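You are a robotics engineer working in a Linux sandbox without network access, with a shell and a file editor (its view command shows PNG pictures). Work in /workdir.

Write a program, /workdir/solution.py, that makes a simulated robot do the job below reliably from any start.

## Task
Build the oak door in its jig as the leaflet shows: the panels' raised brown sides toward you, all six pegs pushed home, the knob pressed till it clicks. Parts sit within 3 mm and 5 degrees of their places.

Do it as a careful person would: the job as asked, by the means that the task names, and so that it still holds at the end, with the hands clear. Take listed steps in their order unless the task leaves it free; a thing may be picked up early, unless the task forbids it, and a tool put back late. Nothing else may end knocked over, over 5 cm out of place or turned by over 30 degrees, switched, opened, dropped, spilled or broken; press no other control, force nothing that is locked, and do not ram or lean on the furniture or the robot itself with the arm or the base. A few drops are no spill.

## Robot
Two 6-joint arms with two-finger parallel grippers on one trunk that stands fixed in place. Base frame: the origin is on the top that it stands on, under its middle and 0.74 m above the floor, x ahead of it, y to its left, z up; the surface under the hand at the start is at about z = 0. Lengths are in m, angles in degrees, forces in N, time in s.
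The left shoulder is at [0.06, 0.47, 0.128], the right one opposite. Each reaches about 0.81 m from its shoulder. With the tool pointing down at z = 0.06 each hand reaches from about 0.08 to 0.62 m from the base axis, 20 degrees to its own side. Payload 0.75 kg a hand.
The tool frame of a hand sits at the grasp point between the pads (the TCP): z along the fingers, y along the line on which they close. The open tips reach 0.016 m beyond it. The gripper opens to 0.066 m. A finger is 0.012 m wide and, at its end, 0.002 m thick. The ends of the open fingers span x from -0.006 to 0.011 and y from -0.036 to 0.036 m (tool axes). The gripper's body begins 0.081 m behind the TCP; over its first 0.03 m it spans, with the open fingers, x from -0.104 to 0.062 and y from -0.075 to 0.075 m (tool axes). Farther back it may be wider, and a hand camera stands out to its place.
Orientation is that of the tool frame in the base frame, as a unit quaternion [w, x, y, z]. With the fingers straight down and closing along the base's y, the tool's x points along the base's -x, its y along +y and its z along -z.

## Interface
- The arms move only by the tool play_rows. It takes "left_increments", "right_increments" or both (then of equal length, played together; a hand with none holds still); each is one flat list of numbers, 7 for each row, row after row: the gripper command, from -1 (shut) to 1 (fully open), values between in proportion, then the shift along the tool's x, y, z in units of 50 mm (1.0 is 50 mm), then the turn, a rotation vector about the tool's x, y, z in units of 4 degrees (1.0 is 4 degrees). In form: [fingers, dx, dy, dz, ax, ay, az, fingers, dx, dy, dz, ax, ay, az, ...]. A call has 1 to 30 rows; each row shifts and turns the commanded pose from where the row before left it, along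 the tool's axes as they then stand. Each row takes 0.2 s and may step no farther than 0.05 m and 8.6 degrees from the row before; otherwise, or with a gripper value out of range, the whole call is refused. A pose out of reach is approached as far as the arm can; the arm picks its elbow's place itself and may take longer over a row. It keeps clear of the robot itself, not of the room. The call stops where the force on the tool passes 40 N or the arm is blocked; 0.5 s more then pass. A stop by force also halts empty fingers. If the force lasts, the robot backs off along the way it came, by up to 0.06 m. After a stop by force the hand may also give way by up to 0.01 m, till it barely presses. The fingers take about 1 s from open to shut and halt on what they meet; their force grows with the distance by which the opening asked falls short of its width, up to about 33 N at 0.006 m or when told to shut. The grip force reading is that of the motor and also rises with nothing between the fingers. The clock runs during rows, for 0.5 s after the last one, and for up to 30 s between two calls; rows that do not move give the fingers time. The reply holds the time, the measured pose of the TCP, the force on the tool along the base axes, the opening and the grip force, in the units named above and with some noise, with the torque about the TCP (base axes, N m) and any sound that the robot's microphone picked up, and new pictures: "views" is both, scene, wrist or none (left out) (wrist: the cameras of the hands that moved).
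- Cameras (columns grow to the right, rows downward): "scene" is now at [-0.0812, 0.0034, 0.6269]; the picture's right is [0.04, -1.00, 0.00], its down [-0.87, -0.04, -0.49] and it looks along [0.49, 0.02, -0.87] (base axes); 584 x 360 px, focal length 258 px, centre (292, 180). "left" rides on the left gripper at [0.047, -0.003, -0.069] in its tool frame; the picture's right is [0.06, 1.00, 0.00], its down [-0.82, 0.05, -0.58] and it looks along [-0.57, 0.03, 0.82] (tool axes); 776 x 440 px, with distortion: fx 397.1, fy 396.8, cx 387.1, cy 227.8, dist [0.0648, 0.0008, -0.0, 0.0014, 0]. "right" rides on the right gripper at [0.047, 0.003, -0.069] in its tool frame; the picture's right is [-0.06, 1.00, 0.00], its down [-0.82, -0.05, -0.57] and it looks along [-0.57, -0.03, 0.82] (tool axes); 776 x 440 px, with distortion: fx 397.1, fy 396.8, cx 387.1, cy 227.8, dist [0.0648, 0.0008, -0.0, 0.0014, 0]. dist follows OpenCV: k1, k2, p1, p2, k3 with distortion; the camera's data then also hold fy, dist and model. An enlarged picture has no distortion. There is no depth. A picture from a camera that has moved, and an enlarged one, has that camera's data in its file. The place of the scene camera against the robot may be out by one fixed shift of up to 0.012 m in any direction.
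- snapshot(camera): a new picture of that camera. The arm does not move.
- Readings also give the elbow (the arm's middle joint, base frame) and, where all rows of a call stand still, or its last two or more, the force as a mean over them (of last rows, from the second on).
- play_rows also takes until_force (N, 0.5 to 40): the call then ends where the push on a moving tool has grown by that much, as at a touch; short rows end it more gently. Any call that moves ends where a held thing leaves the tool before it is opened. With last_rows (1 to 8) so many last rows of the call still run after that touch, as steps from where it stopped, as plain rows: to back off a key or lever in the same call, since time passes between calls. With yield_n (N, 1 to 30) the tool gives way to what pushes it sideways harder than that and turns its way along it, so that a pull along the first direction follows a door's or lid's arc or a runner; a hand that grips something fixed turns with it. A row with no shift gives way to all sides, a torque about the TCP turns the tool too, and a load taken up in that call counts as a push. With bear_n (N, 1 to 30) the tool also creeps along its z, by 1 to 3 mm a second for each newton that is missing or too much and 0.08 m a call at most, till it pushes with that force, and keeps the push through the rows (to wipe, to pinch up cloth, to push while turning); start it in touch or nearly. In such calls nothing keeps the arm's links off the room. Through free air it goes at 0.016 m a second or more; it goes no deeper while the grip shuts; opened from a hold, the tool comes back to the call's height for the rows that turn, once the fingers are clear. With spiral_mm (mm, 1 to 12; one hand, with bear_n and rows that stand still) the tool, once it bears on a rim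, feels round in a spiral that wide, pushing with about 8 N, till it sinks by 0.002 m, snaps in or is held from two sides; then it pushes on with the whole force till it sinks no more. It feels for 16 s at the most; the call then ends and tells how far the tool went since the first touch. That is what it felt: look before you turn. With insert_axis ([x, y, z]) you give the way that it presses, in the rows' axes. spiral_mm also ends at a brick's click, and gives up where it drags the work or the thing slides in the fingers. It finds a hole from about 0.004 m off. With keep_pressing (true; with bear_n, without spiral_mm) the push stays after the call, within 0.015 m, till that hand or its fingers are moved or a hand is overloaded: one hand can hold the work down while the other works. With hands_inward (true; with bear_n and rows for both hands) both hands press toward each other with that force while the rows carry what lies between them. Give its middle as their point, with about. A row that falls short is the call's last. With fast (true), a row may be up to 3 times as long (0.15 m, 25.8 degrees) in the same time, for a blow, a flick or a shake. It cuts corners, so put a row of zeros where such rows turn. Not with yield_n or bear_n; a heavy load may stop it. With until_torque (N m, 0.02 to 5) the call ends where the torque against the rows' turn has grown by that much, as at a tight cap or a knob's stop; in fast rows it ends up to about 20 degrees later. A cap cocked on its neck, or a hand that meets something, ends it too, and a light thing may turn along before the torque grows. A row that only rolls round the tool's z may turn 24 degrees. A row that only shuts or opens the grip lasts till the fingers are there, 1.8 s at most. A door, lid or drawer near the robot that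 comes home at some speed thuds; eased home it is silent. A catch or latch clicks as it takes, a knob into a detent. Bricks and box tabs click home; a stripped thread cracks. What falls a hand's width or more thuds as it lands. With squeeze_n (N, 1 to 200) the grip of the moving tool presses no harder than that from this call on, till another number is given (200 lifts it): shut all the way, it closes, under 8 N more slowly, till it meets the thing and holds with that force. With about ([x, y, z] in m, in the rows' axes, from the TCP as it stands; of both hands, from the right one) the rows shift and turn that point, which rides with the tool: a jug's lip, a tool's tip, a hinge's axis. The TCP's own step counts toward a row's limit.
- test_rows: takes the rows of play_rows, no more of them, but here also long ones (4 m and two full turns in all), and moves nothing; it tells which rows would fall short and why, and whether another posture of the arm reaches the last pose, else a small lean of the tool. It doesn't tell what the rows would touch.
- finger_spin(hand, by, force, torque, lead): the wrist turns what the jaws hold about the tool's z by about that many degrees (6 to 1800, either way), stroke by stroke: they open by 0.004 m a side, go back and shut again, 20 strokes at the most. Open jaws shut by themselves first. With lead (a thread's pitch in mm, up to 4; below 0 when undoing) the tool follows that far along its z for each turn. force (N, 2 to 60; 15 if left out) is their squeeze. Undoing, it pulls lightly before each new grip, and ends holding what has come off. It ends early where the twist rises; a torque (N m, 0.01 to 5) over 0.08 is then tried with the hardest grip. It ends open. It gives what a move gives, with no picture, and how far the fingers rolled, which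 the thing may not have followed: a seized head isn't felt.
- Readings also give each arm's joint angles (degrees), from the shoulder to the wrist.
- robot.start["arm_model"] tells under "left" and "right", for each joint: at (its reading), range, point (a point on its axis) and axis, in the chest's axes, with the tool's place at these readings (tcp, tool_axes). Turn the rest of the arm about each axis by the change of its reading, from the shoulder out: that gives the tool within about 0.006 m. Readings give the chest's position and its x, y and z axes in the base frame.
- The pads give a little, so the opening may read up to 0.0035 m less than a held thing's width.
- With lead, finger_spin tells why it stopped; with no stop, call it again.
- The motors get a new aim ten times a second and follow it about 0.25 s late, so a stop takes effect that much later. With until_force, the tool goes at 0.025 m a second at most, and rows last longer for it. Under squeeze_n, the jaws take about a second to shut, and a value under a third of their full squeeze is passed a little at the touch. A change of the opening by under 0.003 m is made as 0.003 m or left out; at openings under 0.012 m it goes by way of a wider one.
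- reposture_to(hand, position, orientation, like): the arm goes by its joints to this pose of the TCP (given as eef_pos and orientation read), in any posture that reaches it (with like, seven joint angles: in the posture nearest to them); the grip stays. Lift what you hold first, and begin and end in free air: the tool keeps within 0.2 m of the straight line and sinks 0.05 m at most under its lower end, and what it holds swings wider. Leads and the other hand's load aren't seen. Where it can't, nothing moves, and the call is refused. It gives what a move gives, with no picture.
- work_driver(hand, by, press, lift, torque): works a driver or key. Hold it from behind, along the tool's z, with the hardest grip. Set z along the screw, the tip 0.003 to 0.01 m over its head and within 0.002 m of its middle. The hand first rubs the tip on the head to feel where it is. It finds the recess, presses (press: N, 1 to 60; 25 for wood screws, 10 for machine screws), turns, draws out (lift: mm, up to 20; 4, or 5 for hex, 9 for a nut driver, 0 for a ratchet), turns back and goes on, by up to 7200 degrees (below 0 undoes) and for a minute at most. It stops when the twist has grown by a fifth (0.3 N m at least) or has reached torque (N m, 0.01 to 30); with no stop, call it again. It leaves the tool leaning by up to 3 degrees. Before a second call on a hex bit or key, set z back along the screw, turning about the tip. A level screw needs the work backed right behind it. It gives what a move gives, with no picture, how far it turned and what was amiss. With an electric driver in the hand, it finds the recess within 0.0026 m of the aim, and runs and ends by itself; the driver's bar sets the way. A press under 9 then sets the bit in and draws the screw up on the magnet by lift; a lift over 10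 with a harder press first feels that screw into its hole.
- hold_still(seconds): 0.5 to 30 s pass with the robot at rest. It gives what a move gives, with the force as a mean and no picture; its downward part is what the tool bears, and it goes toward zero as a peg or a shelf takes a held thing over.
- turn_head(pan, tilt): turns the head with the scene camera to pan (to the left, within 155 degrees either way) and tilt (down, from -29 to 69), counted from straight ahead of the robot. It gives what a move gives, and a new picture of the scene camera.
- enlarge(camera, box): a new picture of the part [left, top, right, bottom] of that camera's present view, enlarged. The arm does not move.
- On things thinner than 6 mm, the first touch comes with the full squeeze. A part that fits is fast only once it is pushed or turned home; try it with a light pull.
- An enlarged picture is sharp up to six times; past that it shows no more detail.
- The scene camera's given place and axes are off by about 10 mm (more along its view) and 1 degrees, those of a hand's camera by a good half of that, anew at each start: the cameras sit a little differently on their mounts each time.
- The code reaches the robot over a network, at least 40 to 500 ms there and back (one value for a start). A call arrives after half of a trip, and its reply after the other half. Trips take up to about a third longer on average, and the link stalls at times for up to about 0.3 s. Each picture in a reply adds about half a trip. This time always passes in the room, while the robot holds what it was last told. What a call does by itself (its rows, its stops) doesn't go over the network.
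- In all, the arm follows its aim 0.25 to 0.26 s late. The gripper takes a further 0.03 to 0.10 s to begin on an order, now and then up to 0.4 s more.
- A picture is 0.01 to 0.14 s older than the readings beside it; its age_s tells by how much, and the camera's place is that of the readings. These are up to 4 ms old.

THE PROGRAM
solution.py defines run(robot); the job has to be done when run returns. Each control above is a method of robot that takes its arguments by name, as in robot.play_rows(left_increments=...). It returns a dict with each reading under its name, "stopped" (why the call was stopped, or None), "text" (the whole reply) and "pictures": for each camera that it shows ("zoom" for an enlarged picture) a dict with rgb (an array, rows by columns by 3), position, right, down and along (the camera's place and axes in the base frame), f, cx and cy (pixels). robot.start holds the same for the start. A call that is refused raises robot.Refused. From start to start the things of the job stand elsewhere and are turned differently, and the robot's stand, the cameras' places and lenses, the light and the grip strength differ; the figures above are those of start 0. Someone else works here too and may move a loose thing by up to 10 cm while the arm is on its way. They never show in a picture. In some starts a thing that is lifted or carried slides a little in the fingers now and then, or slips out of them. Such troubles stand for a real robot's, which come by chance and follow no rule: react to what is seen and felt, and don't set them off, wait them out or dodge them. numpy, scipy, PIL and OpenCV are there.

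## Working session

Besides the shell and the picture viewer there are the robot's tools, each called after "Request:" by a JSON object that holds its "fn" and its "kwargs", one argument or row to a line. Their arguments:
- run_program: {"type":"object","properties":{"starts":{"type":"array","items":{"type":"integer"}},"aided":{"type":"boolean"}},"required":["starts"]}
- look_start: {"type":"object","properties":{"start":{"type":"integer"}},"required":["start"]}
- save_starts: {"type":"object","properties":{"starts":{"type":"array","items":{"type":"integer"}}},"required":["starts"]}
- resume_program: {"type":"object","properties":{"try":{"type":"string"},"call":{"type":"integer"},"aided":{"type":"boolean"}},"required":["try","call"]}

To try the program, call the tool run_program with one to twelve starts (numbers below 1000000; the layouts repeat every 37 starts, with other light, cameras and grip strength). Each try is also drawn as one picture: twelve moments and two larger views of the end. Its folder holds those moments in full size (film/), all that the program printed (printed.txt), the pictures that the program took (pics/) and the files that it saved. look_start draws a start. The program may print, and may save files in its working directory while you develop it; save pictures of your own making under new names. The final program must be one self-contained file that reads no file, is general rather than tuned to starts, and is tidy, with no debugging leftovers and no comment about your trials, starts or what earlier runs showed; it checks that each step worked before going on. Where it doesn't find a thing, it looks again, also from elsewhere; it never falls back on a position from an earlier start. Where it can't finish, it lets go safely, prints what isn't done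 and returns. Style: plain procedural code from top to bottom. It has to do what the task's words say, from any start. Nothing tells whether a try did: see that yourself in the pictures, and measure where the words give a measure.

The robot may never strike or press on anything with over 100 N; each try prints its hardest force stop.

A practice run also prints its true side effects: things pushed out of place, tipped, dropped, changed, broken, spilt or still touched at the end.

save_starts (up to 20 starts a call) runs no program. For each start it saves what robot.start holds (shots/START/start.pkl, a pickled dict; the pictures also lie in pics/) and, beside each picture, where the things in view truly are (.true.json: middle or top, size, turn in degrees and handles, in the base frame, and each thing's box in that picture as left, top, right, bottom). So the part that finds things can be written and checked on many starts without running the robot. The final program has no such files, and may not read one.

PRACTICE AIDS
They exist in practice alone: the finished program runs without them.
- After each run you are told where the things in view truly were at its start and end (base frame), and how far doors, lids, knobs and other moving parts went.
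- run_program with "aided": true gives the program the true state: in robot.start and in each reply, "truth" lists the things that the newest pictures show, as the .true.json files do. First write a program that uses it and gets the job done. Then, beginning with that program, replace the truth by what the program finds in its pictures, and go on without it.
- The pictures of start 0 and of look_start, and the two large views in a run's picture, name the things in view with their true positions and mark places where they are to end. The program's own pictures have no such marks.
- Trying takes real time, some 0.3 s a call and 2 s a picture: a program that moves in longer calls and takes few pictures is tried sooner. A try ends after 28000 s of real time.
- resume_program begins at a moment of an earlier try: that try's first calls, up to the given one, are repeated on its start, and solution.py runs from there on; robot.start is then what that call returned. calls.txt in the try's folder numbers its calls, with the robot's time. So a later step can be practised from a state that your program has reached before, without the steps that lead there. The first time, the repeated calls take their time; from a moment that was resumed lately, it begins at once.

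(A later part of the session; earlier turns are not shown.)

```bash
cd /workdir && cat src/n_seat.py src/g_plan.py
```

```text
# ---------------------------------------------------------------- putting a part into its seat

def nose_of(part, P, axis):
    """The middle of the part's leading end."""
    return P[:3, 3] + axis * (part.skin @ P[:3, :3].T @ axis).max()


def way_left(part, seat, P):
    return float((P[:3, 3] - place(part)[:3, 3]) @ seat.axis)


def most_left(part, seat, P):
    """The way that the part's farthest point has left to go."""
    return float(((apply(P, part.skin) - apply(place(part), part.skin)) @ seat.axis).max())


def seat_weights(part, seat):
    return miss_weights({"stile": 0.12, "panel": 0.06}.get(part.kind, 0.04), seat.axis)


def line_up(cell, arm, seat, P, left):
    """Bring the load onto the line into its seat, that far from home."""
    part, start = arm.load, shifted(P, -seat.axis * left)
    nose, farther = nose_of(part, start, seat.axis), way_left(part, seat, P) - left
    via = tool_for(arm, shifted(start, -seat.axis * (farther - 0.003))) if farther > 0.006 else None
    slide(cell, arm, tool_for(arm, start), 0.008, via is not None, via)
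    sight_load(cell, arm, seat.mates, 1.0, 2.0, nose)
    if left > seat.depth:
        home_in(cell, arm, tool_for(arm, start), nose, seat_weights(part, seat), 0.8 * MM, 3)
    log(" lined up", mm(gap(start, place(arm.load))))


def sink(cell, arm, seat, P):
    """Step the load toward home till it is there, or two steps in a row hardly gain."""
    part, boost = arm.load, None
    for _ in range(40):
        left = way_left(part, seat, P)
        step = min(0.004 if seat.depth - left < 0.012 else 0.011 if part.kind == "panel" else 0.006, left + 0.002)
        aim = shifted(P, seat.axis * (step - left))
        q = step_toward(arm, tool_for(arm, aim), nose_of(part, aim, seat.axis), seat_weights(part, seat))
        short = follow(cell, arm, [q], 0.006, False, 0.0 if boost is None else boost)
        check_hold(arm)
        gain = left - way_left(part, seat, P)
        log(" sink", (left - gain) / MM, mm(gap(P, place(part))), "F", arm.force)
        if left - gain < 0.5 * MM or (gain < 0.3 * step and (boost is not None or left - gain < 2.5 * MM)):
            break
        boost = short if gain < 0.3 * step else None
    relax(cell, arm)


def drooped(P, seat, left):
    """How a peg hangs in its hole with that way left to go."""
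    return shifted(turned_about(shifted(P, -seat.axis * left), P[:3, 3], -EY * (1.5 * DEG + 7 * left)), -0.3 * MM * EZ)


def seated_fit(cell, part, views):
    """Look how a part that is let go lies in its seat. Gives the way that it has left to go, or None."""
    seat, P = part.seat, part.home
    along, step = np.abs(seat.axis @ P[:3, :3]) > 0.9, gap(P, place(part))
    starts = [nudged(P, step * k) for k in np.linspace(0, 1, int(np.clip(most_left(part, seat, P) / 0.004 + 1.3, 1, 5)))]
    if is_round(part):
        starts = [drooped(P, seat, left * MM) for left in sorted((0, 4, 8, 12, 16), key=lambda left: abs(left * MM + step[:3] @ seat.axis))]
    seen = best_fit(cell, part, views, starts, slack(np.where(along, 2.5, 0.8), 2.0 if is_round(part) else 1.2))
    snap(views, cell)
    log(" seated", part.name, seen, mm(gap(P, place(part))))
    return (way_left if is_round(part) else most_left)(part, seat, P) if seen else None


def seat_views(cell, arm, part):
    return [look(cell, arm), head_look(cell, part.home[:3, 3], head_zoom(part))]


def ease_home(cell, arm, seat, P):
    """Lower a part that slides home; where it binds, loosen the fingers so that its own weight sets it right."""
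    part, g = arm.load, arm.hold
    left = hover = seat.depth + (4 if part.kind == "panel" else 2.5) * MM
    asides = iter((0, 0, 2, -2, 0, 4, -4, 0))
    for attempt in range(8):
        if left == hover:
            aim = shifted(P, P[:3, 0] * next(asides) * MM)
        line_up(cell, arm, seat, aim, left)
        sink(cell, arm, seat, aim)
        sight_load(cell, arm, seat.mates, 1.5, 3.0)
        left = most_left(part, seat, P)
        off = norm(np.cross(nose_of(part, place(part), seat.axis) - nose_of(part, P, seat.axis), seat.axis))
        log(" stopped", left / MM, off / MM)
        if left < seat.caught and off < 5 * MM:
            set_fingers(cell, arm, g.width + 0.003)
            unload(arm, False)
            left = seated_fit(cell, part, seat_views(cell, arm, part))
            if left is None or left < 2 * MM:
                return
            shut_on(cell, arm, part, g)
        left = hover if left > seat.depth - 0.012 or attempt % 3 == 2 else left + 0.006
    raise Setback("the %s won't go home" % part.name)


def left_in_hole(cell, arm, seat, P):
    """The way that a peg or the knob in the hand has left into its hole, and how far the door leans under it."""
    stile, views = seat.mates[0], [wrist_view(cell, arm)]
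    above = head_look(cell, place(stile)[:3, 3], head_zoom(stile))
    upright, foot = place(stile), apply(door_axes(cell), 0.015 * EZ)
    starts = [turned_about(upright, foot, EY * lean / 0.155) for lean in np.arange(1.12 * seat.play, -MM, -0.0044)]
    put(stile, starts[0])
    best_fit(cell, stile, views + [above], starts, slack((2.5, 0.5, 0.3), (0.1, 1.0, 0.8)))
    locate(cell, arm.load, views, hold_slack(arm, 1.5, 3), hold_slack(arm, 5, 10))
    snap(views + [above], cell)
    leaning = place(stile) @ inv(upright) @ P
    put(stile, upright)
    log(" in hole", mm(gap(leaning, place(arm.load))), "lean", mm(gap(P, leaning)))
    aside = norm(np.cross(gap(leaning, place(arm.load))[:3], seat.axis))
    return way_left(arm.load, seat, leaning) + 3 * max(0.0, aside - 4 * MM), gap(P, leaning)[:3] @ seat.axis


def feed_load(cell, arm, seat, P, most, feel=False):
    """Feed the load toward P with up to that force, and the door with it as far as it leans."""
    goal = shifted(P, seat.axis * (seat.play + 2 * MM))
    aim = cell, arm, tool_for(arm, goal), nose_of(arm.load, goal, seat.axis), seat.axis
    if feel:
        feel_round(*aim)
    feed(*aim, most)
    check_hold(arm)


def start_in_hole(cell, arm, seat, P):
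    """Feed a peg or the knob into its hole, feeling round for it if need be, and let the door come upright again."""
    part = arm.load
    for aside, up in ((0, 0), (0, 1.6), (0, -1.6), (0, 0), (1.6, 0.5), (-1.6, 0.5), (0, 3), (0, -3)):
        aim = shifted(P, (0, aside * MM, up * MM + 0.11 * seat.play))
        aim = turned_about(aim, aim[:3, 3] + 0.6 * seat.depth * seat.axis, EY * 3 * seat.play)
        line_up(cell, arm, seat, aim, seat.depth + 2.5 * MM)
        for feel in (False, True):
            feed_load(cell, arm, seat, aim, (3 if part is cell.knob else 9) + 3 * feel, feel)
            left, lean = left_in_hole(cell, arm, seat, P)
            if left < seat.caught or (part is cell.knob and cell.clicks):
                if part is cell.knob and not cell.clicks:
                    feed_load(cell, arm, seat, aim, 24)
                slide(cell, arm, shifted(place(arm.tool), -seat.axis * 0.8 * lean), 0.003, free=False)
                return
    raise Setback("the %s won't go into its hole" % part.name)


def check_home(cell, arm, part):
    """Look whether a part that is let go is home. The knob is when it has clicked."""
    left = seated_fit(cell, part, seat_views(cell, arm, part))
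    near = left is not None and left < (2.5 if not is_round(part) else 2.0 if part.pokes else 1.0) * MM
    part.done = part.steady = cell.clicks > 0 if part is cell.knob else near
    part.lost = left is None and not part.done


def enter_seat(cell, arm, seat, P):
    """Take the load to its seat, put it in and let go; failing that, draw it out again."""
    part = arm.load
    part.seat, part.home, part.pokes, cell.clicks = seat, P, 0, 0
    carry_to(cell, arm, shifted(P, -seat.axis * seat.clear), seat.mates)
    try:
        (start_in_hole if is_round(part) else ease_home)(cell, arm, seat, P)
    except Setback:
        check_hold(arm)
        if not (part is cell.knob and cell.clicks):
            if arm.load:
                slide(cell, arm, shifted(place(arm.tool), -seat.axis * (seat.clear - way_left(part, seat, P))), 0.008, free=False)
            raise
    let_go(cell, arm, part)
    check_home(cell, arm, part)
    if not (part.done or is_round(part)):
        raise Setback("the %s is not home" % part.name)


def caught_in_hole(cell, part):
    if not is_round(part) or part.home is None or holder_of(cell, part):
        return False
    off = gap(place(part), part.home)[:3]
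    return norm(np.cross(off, part.seat.axis)) < 5 * MM and off @ part.seat.axis < part.seat.caught + 4 * MM


def press_home(cell, part, poke):
    """Push a peg or the knob home with the shut fingertips, harder at each try."""
    arm, seat = poke.arm, part.seat
    before, beyond = -seat.axis * (max(0.0, way_left(part, seat, part.home)) + 0.008), seat.axis * (seat.play + 3 * MM)
    part.pokes += 1
    set_fingers(cell, arm, 0)
    travel_to(cell, arm, posture(arm.build, shifted(poke.pose, -0.025 * seat.axis)))
    look(cell, arm)
    slide(cell, arm, shifted(poke.pose, before), 0.006)
    home_in(cell, arm, shifted(poke.pose, before), poke.point + before, miss_weights(0.02, seat.axis), 1.2 * MM, 3)
    feed(cell, arm, shifted(poke.pose, beyond), poke.point + beyond, seat.axis, (24 if part is cell.knob else 12) + 6 * part.pokes)
    slide(cell, arm, shifted(poke.pose, -0.025 * seat.axis), 0.004, free=False)
    set_fingers(cell, arm, 0.02)
    check_home(cell, arm, part)


def lift_bars(cell):
    """Allow again the postures at which a move has failed. Tells whether there were any."""
    count = sum(len(arm.barred) for arm in cell.arms.values())
    for arm in cell.arms.values():
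        arm.barred.clear()
    return count > 0


def seat_part(cell, part, seats):
    for _ in range(8):
        park_free_arms(cell)
        if part.lost:
            raise Setback("the %s has moved" % part.name)
        poke = best_poke(cell, part) if caught_in_hole(cell, part) and part.pokes < 4 else None
        plan = None if poke else best_plan(cell, part, seats)
        if poke:
            press_home(cell, part, poke)
        elif draw_forward(cell, part, plan):
            continue
        elif plan:
            arm = carry_out(cell, part, plan)
            if arm:
                enter_seat(cell, arm, plan.put.seat, plan.put.pose)
        elif lift_bars(cell):
            continue
        elif holder_of(cell, part):
            set_down(cell, holder_of(cell, part))
        else:
            break
        if part.done:
            return
    part.misses += 1
    raise Setback("no hand can bring the %s to its place" % part.name)


# ---------------------------------------------------------------- finding a way
# A space is what one arm has to keep clear of, with the fingers' opening and the points of what they carry.

JOINT_REACH = np.array([0.7, 0.7, 0.5, 0.3, 0.3, 0.15])


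def space_of(arm, things, opening=OPEN, load=None):
    return Record(build=arm.build, hand=arm.hand, barred=arm.barred, boxes=boxes_of(things),
                  balls=hand_balls(opening), load=np.zeros((0, 3)) if load is None else load)


def mount_gaps(shoulder, points):
    """How far the points are outside the zone round an arm's mount, from which the robot keeps its hand."""
    p = points - shoulder * (1, 1, 0)
    plate = norm_rows(np.maximum(np.abs(p + 0.018 * EX) - (0.092, 0.076, 0.061), 0))
    return np.minimum(plate, np.hypot(norm_rows(p[:, :2]), np.maximum(p[:, 2] - 0.149, 0)) - 0.015) - 0.037


def singular_gap(q):
    """How far the arm is from having its wrist over its shoulder or its elbow straight, where rows go astray."""
    outward = UPPER_ARM * math.sin(q[1] + UPPER_BEND) + FOREARM * math.sin(q[1] + q[2])
    return min(0.6 * (outward - 0.04), 0.1 * (q[2] - JOINT_LOW[2]))


def clearance(space, q, within=0.12):
    T, points, _ = chain(space.build, q)
    ends = np.vstack([np.column_stack([apply(T, space.balls[:, :3]), space.balls[:, 3]]),
                      np.column_stack([apply(T, space.load), np.zeros(len(space.load))])])
    limb = limb_balls(points)
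    own = np.minimum(segment_gaps(ends[:, :3], points[1], points[2]) - 0.045,
                     segment_gaps(ends[:, :3], points[2], points[3] + 0.4 * (points[2] - points[3])) - 0.02)
    hand = len(space.balls)
    own[:hand] = np.minimum(own[:hand], mount_gaps(SHOULDER[space.hand], apply(forward(IDEAL[space.hand], q), space.balls[:, :3])))
    return min((box_gaps(space.boxes, ends[:, :3], within) - ends[:, 3]).min(), 6 * (own - ends[:, 3]).min(),
               (box_gaps(space.boxes, limb[:, :3], within) - limb[:, 3]).min(), singular_gap(q),
               *[travel(q, b) - 0.03 for b in space.barred])


def segment_gaps(points, a, b):
    t = np.clip((points - a) @ (b - a) / ((b - a) @ (b - a)), 0, 1)
    return norm_rows(points - a - t[:, None] * (b - a))


def travel(a, b):
    return norm((b - a) * JOINT_REACH)


def way_clear(space, q, margin):
    """Joint sets that lead from a tight place toward the clear, by small shifts of the tool."""
    way, room = [q], clearance(space, q)
    while room < margin and len(way) < 14:
        T = forward(space.build, way[-1])
        steps = [posture(space.build, shifted(T, 0.008 * unit(d)))
                 for d in [EZ, -T[:3, 2]] + [EZ * up + rot_z(a * DEG) @ EX for up in (0.3, 1.5) for a in range(0, 360, 45)]]
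        rooms = [-1 if q is None or travel(q, way[-1]) > 0.04 else clearance(space, q) - 0.0007 * (k > 0) for k, q in enumerate(steps)]
        if max(rooms) < room - 0.0003:
            break
        way.append(steps[int(np.argmax(rooms))])
        room = max(room, max(rooms))
    return way


def clear_way(space, start, goal, margin):
    """A way that first leaves a tight start, and comes to a tight goal from the clear; or None."""
    way = joint_way(space, start, goal, margin, 0)
    if way is None:
        first, last = way_clear(space, start, margin), way_clear(space, goal, margin)
        way = joint_way(space, first[-1], last[-1], margin, 500)
        return way and first[:-1] + way + last[-2::-1]
    return way


def joint_way(space, start, goal, margin, effort):
    """Joint sets between which straight joint moves keep the margin (less near a tight start or goal), or None."""
    ends = [(q, clearance(space, q) - 0.003) for q in (start, goal)]

    def spare(q):
        return clearance(space, q) - min([margin] + [room + 0.12 * travel(q, end) for end, room in ends])

    def free_until(a, b):
        done, length = 0.0, max(travel(a, b), 1e-9)
        last = a
        while True:
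            q = a + (b - a) * min(done / length, 1.0)
            room = spare(q)
            if room < 0:
                return last
            if done >= length:
                return b
            last, done = q, done + min(max(0.008, room), 0.06)

    if free_until(start, goal) is goal:
        return [start, goal]
    random = np.random.default_rng(1)
    low = np.maximum(JOINT_LOW + 0.1, np.minimum(start, goal) - 0.9)
    high = np.minimum(JOINT_HIGH - 0.1, np.maximum(start, goal) + 0.9)
    trees = [[(start, None)], [(goal, None)]]

    def grow(tree, target):
        parent = min(tree, key=lambda twig: travel(twig[0], target))
        end = free_until(parent[0], target)
        if end is target or travel(end, parent[0]) > 0.01:
            tree.append((end, parent))
            return tree[-1]
        return None

    def root_path(twig):
        return [] if twig is None else root_path(twig[1]) + [twig[0]]

    for attempt in range(effort):
        side = attempt % 2
        target = random.uniform(low, high)
        if attempt % 8 < 4:
            target = trees[side][random.integers(len(trees[side]))][0] + random.normal(size=6) * 0.2 + (0, -0.25, -0.1, 0, 0, 0)
            target = np.clip(target, JOINT_LOW + 0.1, JOINT_HIGH - 0.1)
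        first = grow(trees[side], target)
        second = first and grow(trees[1 - side], first[0])
        if second and second[0] is first[0]:
            way = root_path(first) + root_path(second)[-2::-1]
            way = way[::-1] if side else way
            for _ in range(40):
                i, j = sorted(random.choice(len(way) - 1, 2))
                a, b = (way[k] + (way[k + 1] - way[k]) * random.uniform() * random.integers(2) for k in (i, j))
                b = way[j + 1] if random.integers(2) else b
                if i < j and free_until(a, b) is b:
                    way = way[:i + 1] + [a, b] + way[j + 1:]
                    way = way[:1] + [q for before, q in zip(way, way[1:]) if travel(before, q) > 1e-6]
            return way
    return None
```

```bash
cd /workdir && cat src/k_seek.py; cat src/f_body.py
```

```text
# ---------------------------------------------------------------- seeking a part that lies anywhere
# Tints are given against the table's: least and most brightness, and the two colour differences.

NOWHERE = pose((0, 0, -1))
HALF_TURNS = [pose(rotation=rot(axis * math.pi)) for axis in (EX, EY, EZ)]
TINTS = [(TABLE, -0.7, 0.3, 0, 0), (OAK, -0.35, 0.45, 0.27, -0.06), (OAK, 0.35, 0.9, 0.12, -0.13), (PINE, -0.3, 0.6, 0.26, 0.1),
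         (PINE, 0.45, 0.8, 0.1, 0.08), (BOARD, -0.2, 0.4, 0.33, 0.16), (BURL, -0.25, 0.3, 0.43, 0.12),
         (WALNUT, -1.0, -0.25, 0.38, 0.1), (BRASS, -0.5, 0.5, 0.42, 0.33), (BLACK, -3, -0.6, 0.14, -0.09)]
WORK_LOW, WORK_HIGH = np.array([-0.06, -0.74, 0.0]), np.array([0.72, 0.74, 0.2])
LOOKS_LIKE = {"rail": (OAK,), "stile": (OAK,), "panel": (OAK, BURL, WALNUT, BOARD), "peg": (WALNUT, BURL), "knob": (BRASS,)}


def traces_in(view, things, kind):
    """Where the view shows the kind's colours, where the known things don't account for them, and the things' range."""
    width, height = view.size
    pixels = np.array(np.meshgrid(np.arange(1, width, 3), np.arange(1, height, 3))).transpose(1, 2, 0)
    eye = place(view.camera)[:3, 3]
    rays = rays_through(view, pixels.reshape(-1, 2))
    reach, material, _, _ = cast(eye, rays, things + view.blockers)
    ground = eye + rays * reach[:, None]
    material = np.where(np.any((ground < WORK_LOW - 0.01) | (ground > WORK_HIGH + 0.2 * EZ), axis=1), PAPER, material)
    reach, material = (cv2.resize(a.reshape(pixels.shape[:2]).astype(np.float32), None, fx=3, fy=3,
                                  interpolation=cv2.INTER_NEAREST) for a in (reach, material))
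    reach, material = (np.pad(a, ((0, 3), (0, 3)), "edge")[:height, :width] for a in (reach, material))
    logs = np.log(cv2.GaussianBlur(view.image, (0, 0), 1.0) + 6)
    tint = np.stack([logs.mean(2), logs[..., 0] - logs[..., 1], logs[..., 1] - logs[..., 2]], -1)
    green = (material == TABLE) & (tint[..., 1] < -0.02)
    tint -= np.median(tint[green], 0) if green.sum() > 500 else (4.87, -0.1, 0.16)
    misses = [(0.5 * (tint[..., 0] - np.clip(tint[..., 0], low, high))) ** 2 + (tint[..., 1] - u) ** 2 + (1.4 * (tint[..., 2] - v)) ** 2
              for _, low, high, u, v in TINTS]
    shown = np.isin(np.array([t[0] for t in TINTS])[np.argmin(misses, 0)], LOOKS_LIKE[kind]).astype(np.uint8)
    shown = cv2.morphologyEx(shown, cv2.MORPH_OPEN, np.ones((3, 3), np.uint8))
    alike = np.isin(material, LOOKS_LIKE[kind] + (BLACK, PAPER) + (() if kind in ("rail", "stile") else (BOARD, BURL, BRASS)))
    fresh = shown & (1 - cv2.dilate(alike.astype(np.uint8), np.ones((9, 9), np.uint8)))
    closed = cv2.morphologyEx(shown, cv2.MORPH_CLOSE, np.ones((7, 7), np.uint8))
    edges = cv2.Canny(np.clip(logs.mean(2) * 45, 0, 255).astype(np.uint8), 6, 12, L2gradient=True)
    return Record(view=view, fresh=fresh, bare=misses[0] < 0.07 ** 2, reach=cv2.erode(reach, np.ones((5, 5), np.uint8)),
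                  outside=cv2.distanceTransform(1 - closed, cv2.DIST_L2, 3), off_edge=cv2.distanceTransform(~edges, cv2.DIST_L2, 3))


def trace_values(traces, points):
    """For each point: how far the views put it outside the colours, how many show it fresh and how many show it at all."""
    against, fresh, shown = np.zeros((3, len(points)), np.float32)
    open_ones = np.arange(len(points))
    for t in traces:
        p = points[open_ones]
        pixels, depth = project(t.view, p)
        inside = np.flatnonzero(in_picture(t.view, pixels, depth))
        x, y = np.rint(pixels[inside]).astype(int).T
        seen = norm_rows(p[inside] - place(t.view.camera)[:3, 3]) < t.reach[y, x] + 0.006
        k, x, y = open_ones[inside[seen]], x[seen], y[seen]
        against[k] += np.minimum(t.outside[y, x] * depth[inside[seen]] / t.view.f / 0.015, 1) * 0.6
        fresh[k] += t.fresh[y, x]
        shown[k] += 1
        open_ones = open_ones[against[open_ones] < 1]
    return np.minimum(against, 1), fresh * (against < 1), shown


def grid_points(low, high, step):
    axes = [np.arange(a + step / 2, b, step) for a, b in zip(low, high)]
    return np.stack(np.meshgrid(*axes, indexing="ij"), -1).reshape(-1, 3), np.array([len(a) for a in axes])


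def lying_turns(part, random, count):
    """Random turns, half of them with one of the part's axes upright."""
    turns = Rotation.random(count, random_state=random).as_matrix()
    level = np.array([R for R in Rotation.create_group("O").as_matrix() if part.kind != "stile" or abs(R[2, 1]) < 0.5])
    spins = Rotation.from_rotvec(random.uniform(0, 2 * math.pi, (count // 2, 1)) * EZ).as_matrix()
    turns[:count // 2] = spins @ level[random.integers(len(level), size=count // 2)]
    return turns


def sharp_edges(part, random, count):
    """That many of the shape's edge points (by index) at which it has a true ridge."""
    s, boxes = part.shape, boxes_of([thing("", part.shape, pose(EZ))])
    beside = [box_gaps(boxes, s.points + EZ + side * (s.first - s.second) * MM, 0.01) for side in (-1, 1)]
    ridges = (np.minimum(*beside) > 0) & ((s.first * s.second).sum(1) < 0.5) & ~s.is_hole
    return random.permutation(np.flatnonzero(ridges))[:count]


def edge_misses(part, ridges, traces, turns, middles):
    """For each pose: how far the ridges that face the views lie from the views' edges, from 0 to 1."""
    s, misses, count = part.shape, 1.0, 1.0
    points = (s.points[ridges] @ turns.transpose(0, 2, 1) + middles[:, None]).astype(np.float32)
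    for t in traces:
        eye = place(t.view.camera)[:3, 3]
        sight = ((eye - middles)[:, None] @ turns)[:, 0]
        pixels, depth = project(t.view, points)
        x, y = np.moveaxis(np.clip(pixels + 0.5, 0, t.view.size - 1).astype(int), -1, 0)
        shown = (np.maximum(sight @ s.first[ridges].T, sight @ s.second[ridges].T) > 0) & in_picture(t.view, pixels, depth)
        shown &= norm_rows(points - eye) < t.reach[y, x] + 0.006
        misses = misses + (shown * np.minimum(t.off_edge[y, x] * depth / t.view.f / 0.005, 1)).sum(1)
        count = count + shown.sum(1)
    return misses / count


def likely_poses(part, traces, things, low, high):
    """The distinct poses within the box at which the part best keeps inside the colours, and its ridges on edges."""
    size = norm(part.shape.high - part.shape.low)
    step = 0.004 if size > 0.1 else 0.002
    low, high = np.maximum(low - size / 2, WORK_LOW), np.minimum(high + size / 2, WORK_HIGH + 0.1 * EZ * (size > 0.3))
    grid, sides = grid_points(low, high, step)
    against, fresh, _ = trace_values(traces, grid)
    cost = against + 0.3 * np.exp(-fresh / 1.5)
    near = np.flatnonzero(against < 1)
    for chunk in np.array_split(near, 1 + len(near) // 4000):
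        cost[chunk] += np.clip(-box_gaps(boxes_of(things), grid[chunk], 0.004) / 0.006, 0, 1) if len(chunk) else 0
    seeds = grid[(cost < 0.3) & (fresh >= min(2, fresh.max()))]
    if len(seeds) < 10:
        return []
    cost = np.pad(cost.reshape(sides), 1, constant_values=1.3)
    random = np.random.default_rng(3)
    points = surface_points(part.shape, size / 12)
    points = points[random.permutation(len(points))[:70]]
    points = points - np.sign(points) * 0.7 * MM
    ridges = sharp_edges(part, random, 0 if is_round(part) else 50)
    clearest = sorted(traces, key=lambda t: values_at(t.view, t.fresh, seeds).sum())[-4:]

    def costs(turns, middles):
        at = ((points @ turns.transpose(0, 2, 1) + middles[:, None] - low) / step + 1).astype(int).clip(0, sides + 1)
        return cost[at[..., 0], at[..., 1], at[..., 2]].mean(1) + 0.25 * (edge_misses(part, ridges, clearest, turns, middles) - 1)

    turns, middles = lying_turns(part, random, 12000), seeds[random.integers(len(seeds), size=12000)]
    middles[:4000, 2] = -(part.skin @ turns[:4000, 2].T).min(0)
    found = []
    for group, flat, count in ((slice(4000), True, 3), (slice(4000, None), False, 8)):
        for T, misfit in best_poses(part, costs, turns[group], middles[group], flat, random):
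            if misfit < (0.45 if is_round(part) else 0.35) and len(found) < count and all(apart(part, T, U) > size / 18 for U in found):
                found.append(T)
    return found


def best_poses(part, costs, turns, middles, flat, random):
    """Shake the poses toward lower costs, flat ones only along the table. Gives the best with their costs, in order."""
    extent, best = part.shape.high - part.shape.low, costs(turns, middles)
    for kept, rounds, shake in ((1500, 8, 0.05), (600, 20, 0.025), (200, 40, 0.012)):
        order = np.argsort(best)[:kept // (1 + flat)]
        turns, middles, best = turns[order], middles[order], best[order]
        for _ in range(rounds):
            shift, spin = random.normal(size=(2, len(best), 3)) * shake * random.uniform(0.2, 1.2, (len(best), 1))
            spin = 2 * spin[:, :1] * turns[:, 2] if flat else spin * np.where(extent == extent.max(), 8, 2)
            tried = turns @ Rotation.from_rotvec(spin).as_matrix(), middles + shift * norm(extent) * (1, 1, not flat)
            now = costs(*tried)
            better = now < best
            turns[better], middles[better], best[better] = tried[0][better], tried[1][better], now[better]
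    return [(pose(middles[k], turns[k]), best[k]) for k in np.argsort(best)]


def apart(part, A, B):
    """How far the corners of the part's box at one pose are from the nearest ones at the other."""
    corners = np.array(corners_of(*zip(part.shape.low, part.shape.high)))
    if is_round(part):
        return norm_rows(apply(A, corners * EX) - apply(B, corners * EX)).max()
    return norm_rows(apply(A, corners)[:, None] - apply(B, corners)).min(1).max()


def best_views(part, things, views, count, least=3):
    seen = [len(edge_samples(v, [part], things, 14).owner) for v in views]
    return [views[k] for k in np.argsort(seen)[::-1][:count] if seen[k] >= least]


def judge(cell, part, T, views, traces):
    """Fit the part from that pose on. Gives the fit, with the pose and how well edges and colours bear it out."""
    extent = part.shape.high - part.shape.low
    spread = np.array([0, 8, 8]) if is_round(part) else np.where(extent == extent.max(), 10, 3)
    put(part, T)
    chosen = best_views(part, scene_of(cell), views, 4)
    fit(chosen, [part], scene_of(cell), [(part, slack(3, spread))], (14, 8), 4 if is_round(part) else 9)
    result = fit(chosen, [part], scene_of(cell), [(part, slack(2, spread / 2))], (4,), 3 if is_round(part) else 6)
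    against, fresh, _ = trace_values([t for t in traces if any(t.view is v for v in chosen)], apply(place(part), part.skin * 0.9))
    ranges = [norm(place(view.camera)[:3, 3] - place(part)[:3, 3]) for view in chosen]
    result.pose, result.checked = place(part), len(chosen) >= 2 and (min(ranges) < 0.4 or not is_round(part))
    result.merit = (result.overall * min(1, result.total / (50 if is_round(part) else 150)) - against.mean()
                    - max(0, 0.6 - (fresh > 0).mean()))
    afloat = box_gaps(boxes_of([t for t in scene_of(cell) if t is not part]), apply(place(part), part.skin), 0.03).min()
    if is_round(part):
        result.merit -= 0.3 * np.clip(afloat / 0.005 - 0.6, 0, 1)
    else:
        result.merit += min(0, result.weakest - 0.4) + max(0, result.weakest - 0.7) * (abs(afloat) < 3 * MM and result.total > 250)
    return result


def seek(cell, part, views, traces, spot):
    """The best fit of the part round that spot of the table, or None."""
    others = [t for t in scene_of(cell) if t is not part]
    poses = likely_poses(part, traces, others, spot - 0.04, spot + (0.04, 0.04, 0.1))
    best = max((judge(cell, part, T, views, traces) for T in poses), key=lambda r: r.merit, default=None)
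    if best and best.overall > 0.4 and part.kind in ("stile", "panel"):
        slides = [pose((0, y * MM, 0)) for y in range(-88, 89, 16) if best.weakest < 0.5]
        for moves in (slides, HALF_TURNS):
            tried = [best] + [judge(cell, part, best.pose @ S, views, traces) for S in moves]
            best = max(tried, key=lambda r: r.total * (r.merit - best.merit + 0.3))
    return best


def peaks(heap, least, count):
    """The places of the highest heaps in a map of the table, as indices."""
    found = []
    for _ in range(count):
        soft = cv2.GaussianBlur(heap, (0, 0), 2.5)
        i, j = np.unravel_index(soft.argmax(), soft.shape)
        if soft[i, j] > least:
            found.append((i, j))
        heap[max(0, i - 9):i + 10, max(0, j - 9):j + 10] = 0
    return found


def on_table(traces, floor):
    """Which points of a grid at the table's height lie within the rows and columns in which bare table shows."""
    bare = np.any([values_at(t.view, t.bare, floor) for t in traces], 0)
    spans = [bare.mean(axis) > 0.12 for axis in (1, 0)]
    return np.outer(*[np.maximum.accumulate(s) & np.maximum.accumulate(s[::-1])[::-1] for s in spans])


def trace_spots(cell, part, traces):
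    """Places near the table where fresh colour gathers, and places that no view shows; the largest first."""
    step = 0.008 if part.mass > 0.03 else 0.005
    grid, sides = grid_points(WORK_LOW, WORK_HIGH * (1, 1, 0.3), step)
    against, fresh, shown = (a.reshape(sides) for a in trace_values(traces, grid))
    floor = grid.reshape(*sides, 3)[:, :, 1]
    boxes = boxes_of([t for t in scene_of(cell) if t is not part])
    vacant = np.array([box_gaps(boxes, row, 0.01) > 0.004 for row in floor])
    within = np.min([norm_rows(floor - arm.build.base[:3, 3]) for arm in cell.arms.values()], 0) < 0.62
    within &= on_table(traces, floor * (1, 1, 0))
    heap = ((against < 0.15) * np.minimum(fresh, 3)).max(2) * within
    hidden = (shown[:, :, 1] == 0) & vacant & within
    return ([floor[at] for at in peaks(heap.astype(np.float32), 0.12 if part.mass > 0.03 else 0.05, 6)],
            [floor[at] for at in peaks(hidden.astype(np.float32), 0.1, 30)])


def find_loose(cell, part, views, near=None, guesses=()):
    """Find the part anywhere, in these views and as many more as it takes. near: where it was last; guesses: likely poses."""
    looked = []
    guesses = [T for T in guesses if all(apart(part, T, place(other)) > 0.012 for other in cell.parts if other is not part)]
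    for _ in range(14):
        traces = [traces_in(v, [t for t in scene_of(cell) if t is not part], part.kind) for v in views]
        spots, hidden = trace_spots(cell, part, traces)
        if near is not None:
            spots.sort(key=lambda spot: norm((spot - near)[:2]) > 0.2)
            hidden.sort(key=lambda spot: norm((spot - near)[:2]))
        doubtful = []
        for T, spot in [(T, T[:3, 3]) for T in guesses] + [(None, spot) for spot in spots]:
            result = seek(cell, part, views, traces, spot) if T is None else judge(cell, part, T, views, traces)
            log("seek", part.name, spot / MM, result and (result.pose[:3, 3] / MM).round(), result and (round(result.merit, 2), round(result.weakest, 2), result.total, result.checked))
            if result and result.merit > (0.5 if is_round(part) else 0.62) and result.checked:
                put(part, result.pose)
                return True
            doubtful.append((-1 if not result else result.merit if result.checked or T is None else 0.3, len(doubtful), spot))
        put(part, NOWHERE)
        doubtful = [d for d in sorted(doubtful, reverse=True) if sum(norm(d[2] - p) < 0.05 for p in looked) < 1 + (d[0] > 0.3)]
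        hidden = [spot for spot in hidden if all(norm(spot - p) > 0.05 for p in looked)]
        places = [d[2] for d in doubtful if d[0] > 0.1] + hidden[:1] + [d[2] for d in doubtful]
        if not places:
            break
        looked.append(places[0])
        views += look_round(cell, places[0] + np.array(corners_of((-0.04, 0, 0.04), (-0.04, 0, 0.04), [0.002])), views, 2)
    return False


def groove_signs(cell, rail, views):
    """For each narrow side of the rail: how many samples of a groove's edges should show, and how many do."""
    trial = thing(rail.name, RAILS[-1, 1], place(rail))
    things = [t for t in scene_of(cell) if t is not rail] + [trial]
    counts = np.zeros((2, 2))
    for view in views:
        samples = edge_samples(view, [trial], things, 4)
        if not len(samples.owner):
            continue
        own = trial.shape.points[samples.index]
        mirrored = project(view, apply(place(trial), own * (-1, 1, 1)))[0]
        wide = np.abs(((mirrored - samples.pixels) * samples.across).sum(1)) > 4.5
        lips = (np.abs(np.abs(own[:, 0]) - 3.8 * MM) < 1e-5) & (np.abs(own[:, 1]) > 22 * MM) & (np.abs(own[:, 2]) < 58 * MM) & wide
        samples.faint[:] = True
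        score, offset = edge_profiles(samples, 4)
        support = (score * (np.abs(offset) < 1.6)).max(1) > 0.15
        for i, side in enumerate((-1, 1)):
            k = lips & (own[:, 1] * side > 0)
            counts[i] += k.sum(), support[k].sum()
    return counts


def read_grooves(cell, rails, views):
    """Give each rail its grooves, looking at the narrow sides that the views leave in doubt."""
    tried = []
    for _ in range(9):
        odds = []
        for rail in rails:
            count, shown = groove_signs(cell, rail, views).T
            odds.append(np.minimum(count, 60) / 60 * np.clip((shown / np.maximum(count, 1) - 0.55) / 0.25, -1, 1))
        doubles = 1 - sum(len(rail.grooves) == 2 for rail in cell.rails if all(rail is not r for r in rails))
        cases = sorted(((sum(o[i] * (1 if side in grooves else -1) for o, grooves in zip(odds, case) for i, side in enumerate((-1, 1))), case)
                        for case in itertools.product(((-1,), (1,), (-1, 1)), repeat=len(rails))
                        if sum(len(grooves) == 2 for grooves in case) == doubles), reverse=True)
        for rail, grooves in zip(rails, cases[0][1]):
            rail.grooves, rail.shape = grooves, RAILS[grooves]
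        log("grooves", np.array(odds).ravel(), cases[0])
        if len(cases) == 1 or cases[0][0] - cases[1][0] > 1.2:
            return True
        doubts = [(tried.count((k, side)) + abs(o[i]), k, side) for k, o in enumerate(odds) for i, side in enumerate((-1, 1))
                  if any((side in cases[0][1][k]) != (side in case[k]) for merit, case in cases if merit > cases[0][0] - 1.2)
                  and place(rails[k])[2, 1] * side > -0.5 and tried.count((k, side)) < 2]
        if not doubts:
            break
        _, k, side = min(doubts)
        tried.append((k, side))
        T = place(rails[k])
        for view in look_round(cell, apply(T, corners_of((-0.004, 0.004), [0.024 * side], np.linspace(-0.05, 0.05, 5))), views, 1, T[:3, 1] * side):
            fit([view], [rails[k]], scene_of(cell), [(view.camera, slack(1, 0.2))], (14, 4))
            views.append(view)
    return False

# ---------------------------------------------------------------- the robot's own shape, and clearance

OPEN = 0.066
FINGER_TIP, FINGER_ROOT = ((-1.6, 8.4), (-0.1, 1.5), 16.5), ((-22.8, 20), (5.8, 27.9), -42)


def finger_shapes(side):
    """The outer and the inner part of the finger on that side (-1, 1) of the tool's y."""
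    (tip_x, tip_y, tip_z), (root_x, root_y, root_z) = FINGER_TIP, FINGER_ROOT
    root = corners_of(root_x, np.multiply(root_y, side), [root_z])
    return (shape([solid(corners_of(tip_x, np.multiply(tip_y, side), [tip_z]) + root, BLACK)]),
            shape([solid(root + corners_of((-29, 25), (7 * side, 31 * side), [-60]), BLACK)]))


FINGERS = {side: finger_shapes(side) for side in (-1, 1)}
PALM = shape([box((-29, 25), (-64, 64), (-81, -72), BLACK), box((-31, 33), (-74, 74), (-116, -81), BLACK),
              box((-31, 33), (-24, 24), (-205, -116), BLACK), box((-104, -31), (-24, 24), (-140, -90), BLACK),
              box((36, 62), (-12, 12), (-92, -74), BLACK)])
LIMB = shape([box((-34, 34), (-34, 34), (-25, 325), BLACK)])
PEDESTAL = shape([turned_solid([(0, 104), (14, 104)], BLACK, 8), turned_solid([(14, 74), (85, 74), (165, 45)], BLACK, 8)])
POST = shape([box((-42, 42), (-42, 42), (0, 14), BLACK), box((-16, 16), (-16, 16), (14, 480), BLACK)])


def finger_balls():
    """Balls (x, y, z, radius in mm) that cover the finger on the side of +y."""
    (tip_x, tip_y, tip_z), (root_x, root_y, root_z) = FINGER_TIP, FINGER_ROOT
    balls = []
    for z in (15, 11, 7, 2, -4, -11, -19, -28, -38):
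        t = (tip_z - z) / (tip_z - root_z)
        xs, ys = (np.array(a) + t * (np.array(b) - a) for a, b in ((tip_x, root_x), (tip_y, root_y)))
        r = (ys[1] - ys[0]) / 2
        balls += [(x, ys.mean(), z, r) for x in np.linspace(xs[0] + 0.7 * r, xs[1] - 0.7 * r, 4)]
    return np.array(balls + [(x, 18, z, 13) for x in (-18, -2, 14) for z in (-52, -70)]) * MM


FINGER_BALLS = finger_balls()
PALM_BALLS = np.array([(x, y, -99, 21) for x in (-16, 18) for y in np.linspace(-60, 60, 6)]
                      + [(0, 0, z, 38) for z in (-130, -165, -200)]
                      + [(-45, 0, -118, 22), (-78, -8, -114, 28), (-78, 8, -114, 28), (50, 0, -72, 14), (38, 0, -82, 12)]) * MM


def boxes_of(things):
    """Every solid of the things as a box: turns, middles and half sizes."""
    turns, middles, halves = [np.eye(3)], [np.array([0, 0, -1.0])], [np.array([9, 9, 1.0])]
    for t in things:
        T = place(t)
        for s in t.shape.solids:
            turns.append(T[:3, :3])
            middles.append(apply(T, s.middle))
            halves.append(np.ptp(s.corners, axis=0) / 2)
    return Record(turns=np.array(turns), middles=np.array(middles), halves=np.array(halves))


def box_gaps(boxes, points, within=0.15):
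    """Each point's distance from the nearest box (the table is one); distances above within are not exact."""
    low, high = points.min(0) - within, points.max(0) + within
    extent = np.einsum("bij,bj->bi", np.abs(boxes.turns), boxes.halves)
    near = np.all((boxes.middles + extent > low) & (boxes.middles - extent < high), axis=1)
    if not near.any():
        return np.full(len(points), within)
    outside = np.abs((points[None] - boxes.middles[near, None]) @ boxes.turns[near]) - boxes.halves[near, None]
    deepest = np.maximum(np.maximum(outside[..., 0], outside[..., 1]), outside[..., 2])
    outside = np.maximum(outside, 0)
    return (np.sqrt(np.einsum("bpi,bpi->bp", outside, outside)) + np.minimum(deepest, 0)).min(0)


def hand_balls(opening):
    finger = FINGER_BALLS + (0, opening / 2, 0, 0)
    return np.vstack([finger, finger * (1, -1, 1, 1), PALM_BALLS])


def limb_balls(points):
    """Balls along the forearm and the outer part of the upper arm, from the points of chain()."""
    shoulder, elbow, wrist = points[1], points[2], points[3]
    along = np.array([0.0, 0.14, 0.28, 0.42, 0.56, 0.7, 0.85])[:, None]
    return np.vstack([np.column_stack([elbow + along * (wrist - elbow), [0.055, 0.05, 0.048, 0.046, 0.044, 0.04, 0.038]]),
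                      np.column_stack([shoulder + along[4:] * (elbow - shoulder), [0.045] * 3])])


def surface_points(its_shape, spacing=0.008):
    """Points along a shape's edges."""
    points = its_shape.points[(its_shape.spacing >= spacing * 0.7) & ~its_shape.is_hole]
    points = np.vstack([points] + [s.corners for s in its_shape.solids])
    return points[np.unique(np.round(points / (0.7 * spacing)), axis=0, return_index=True)[1]]
```

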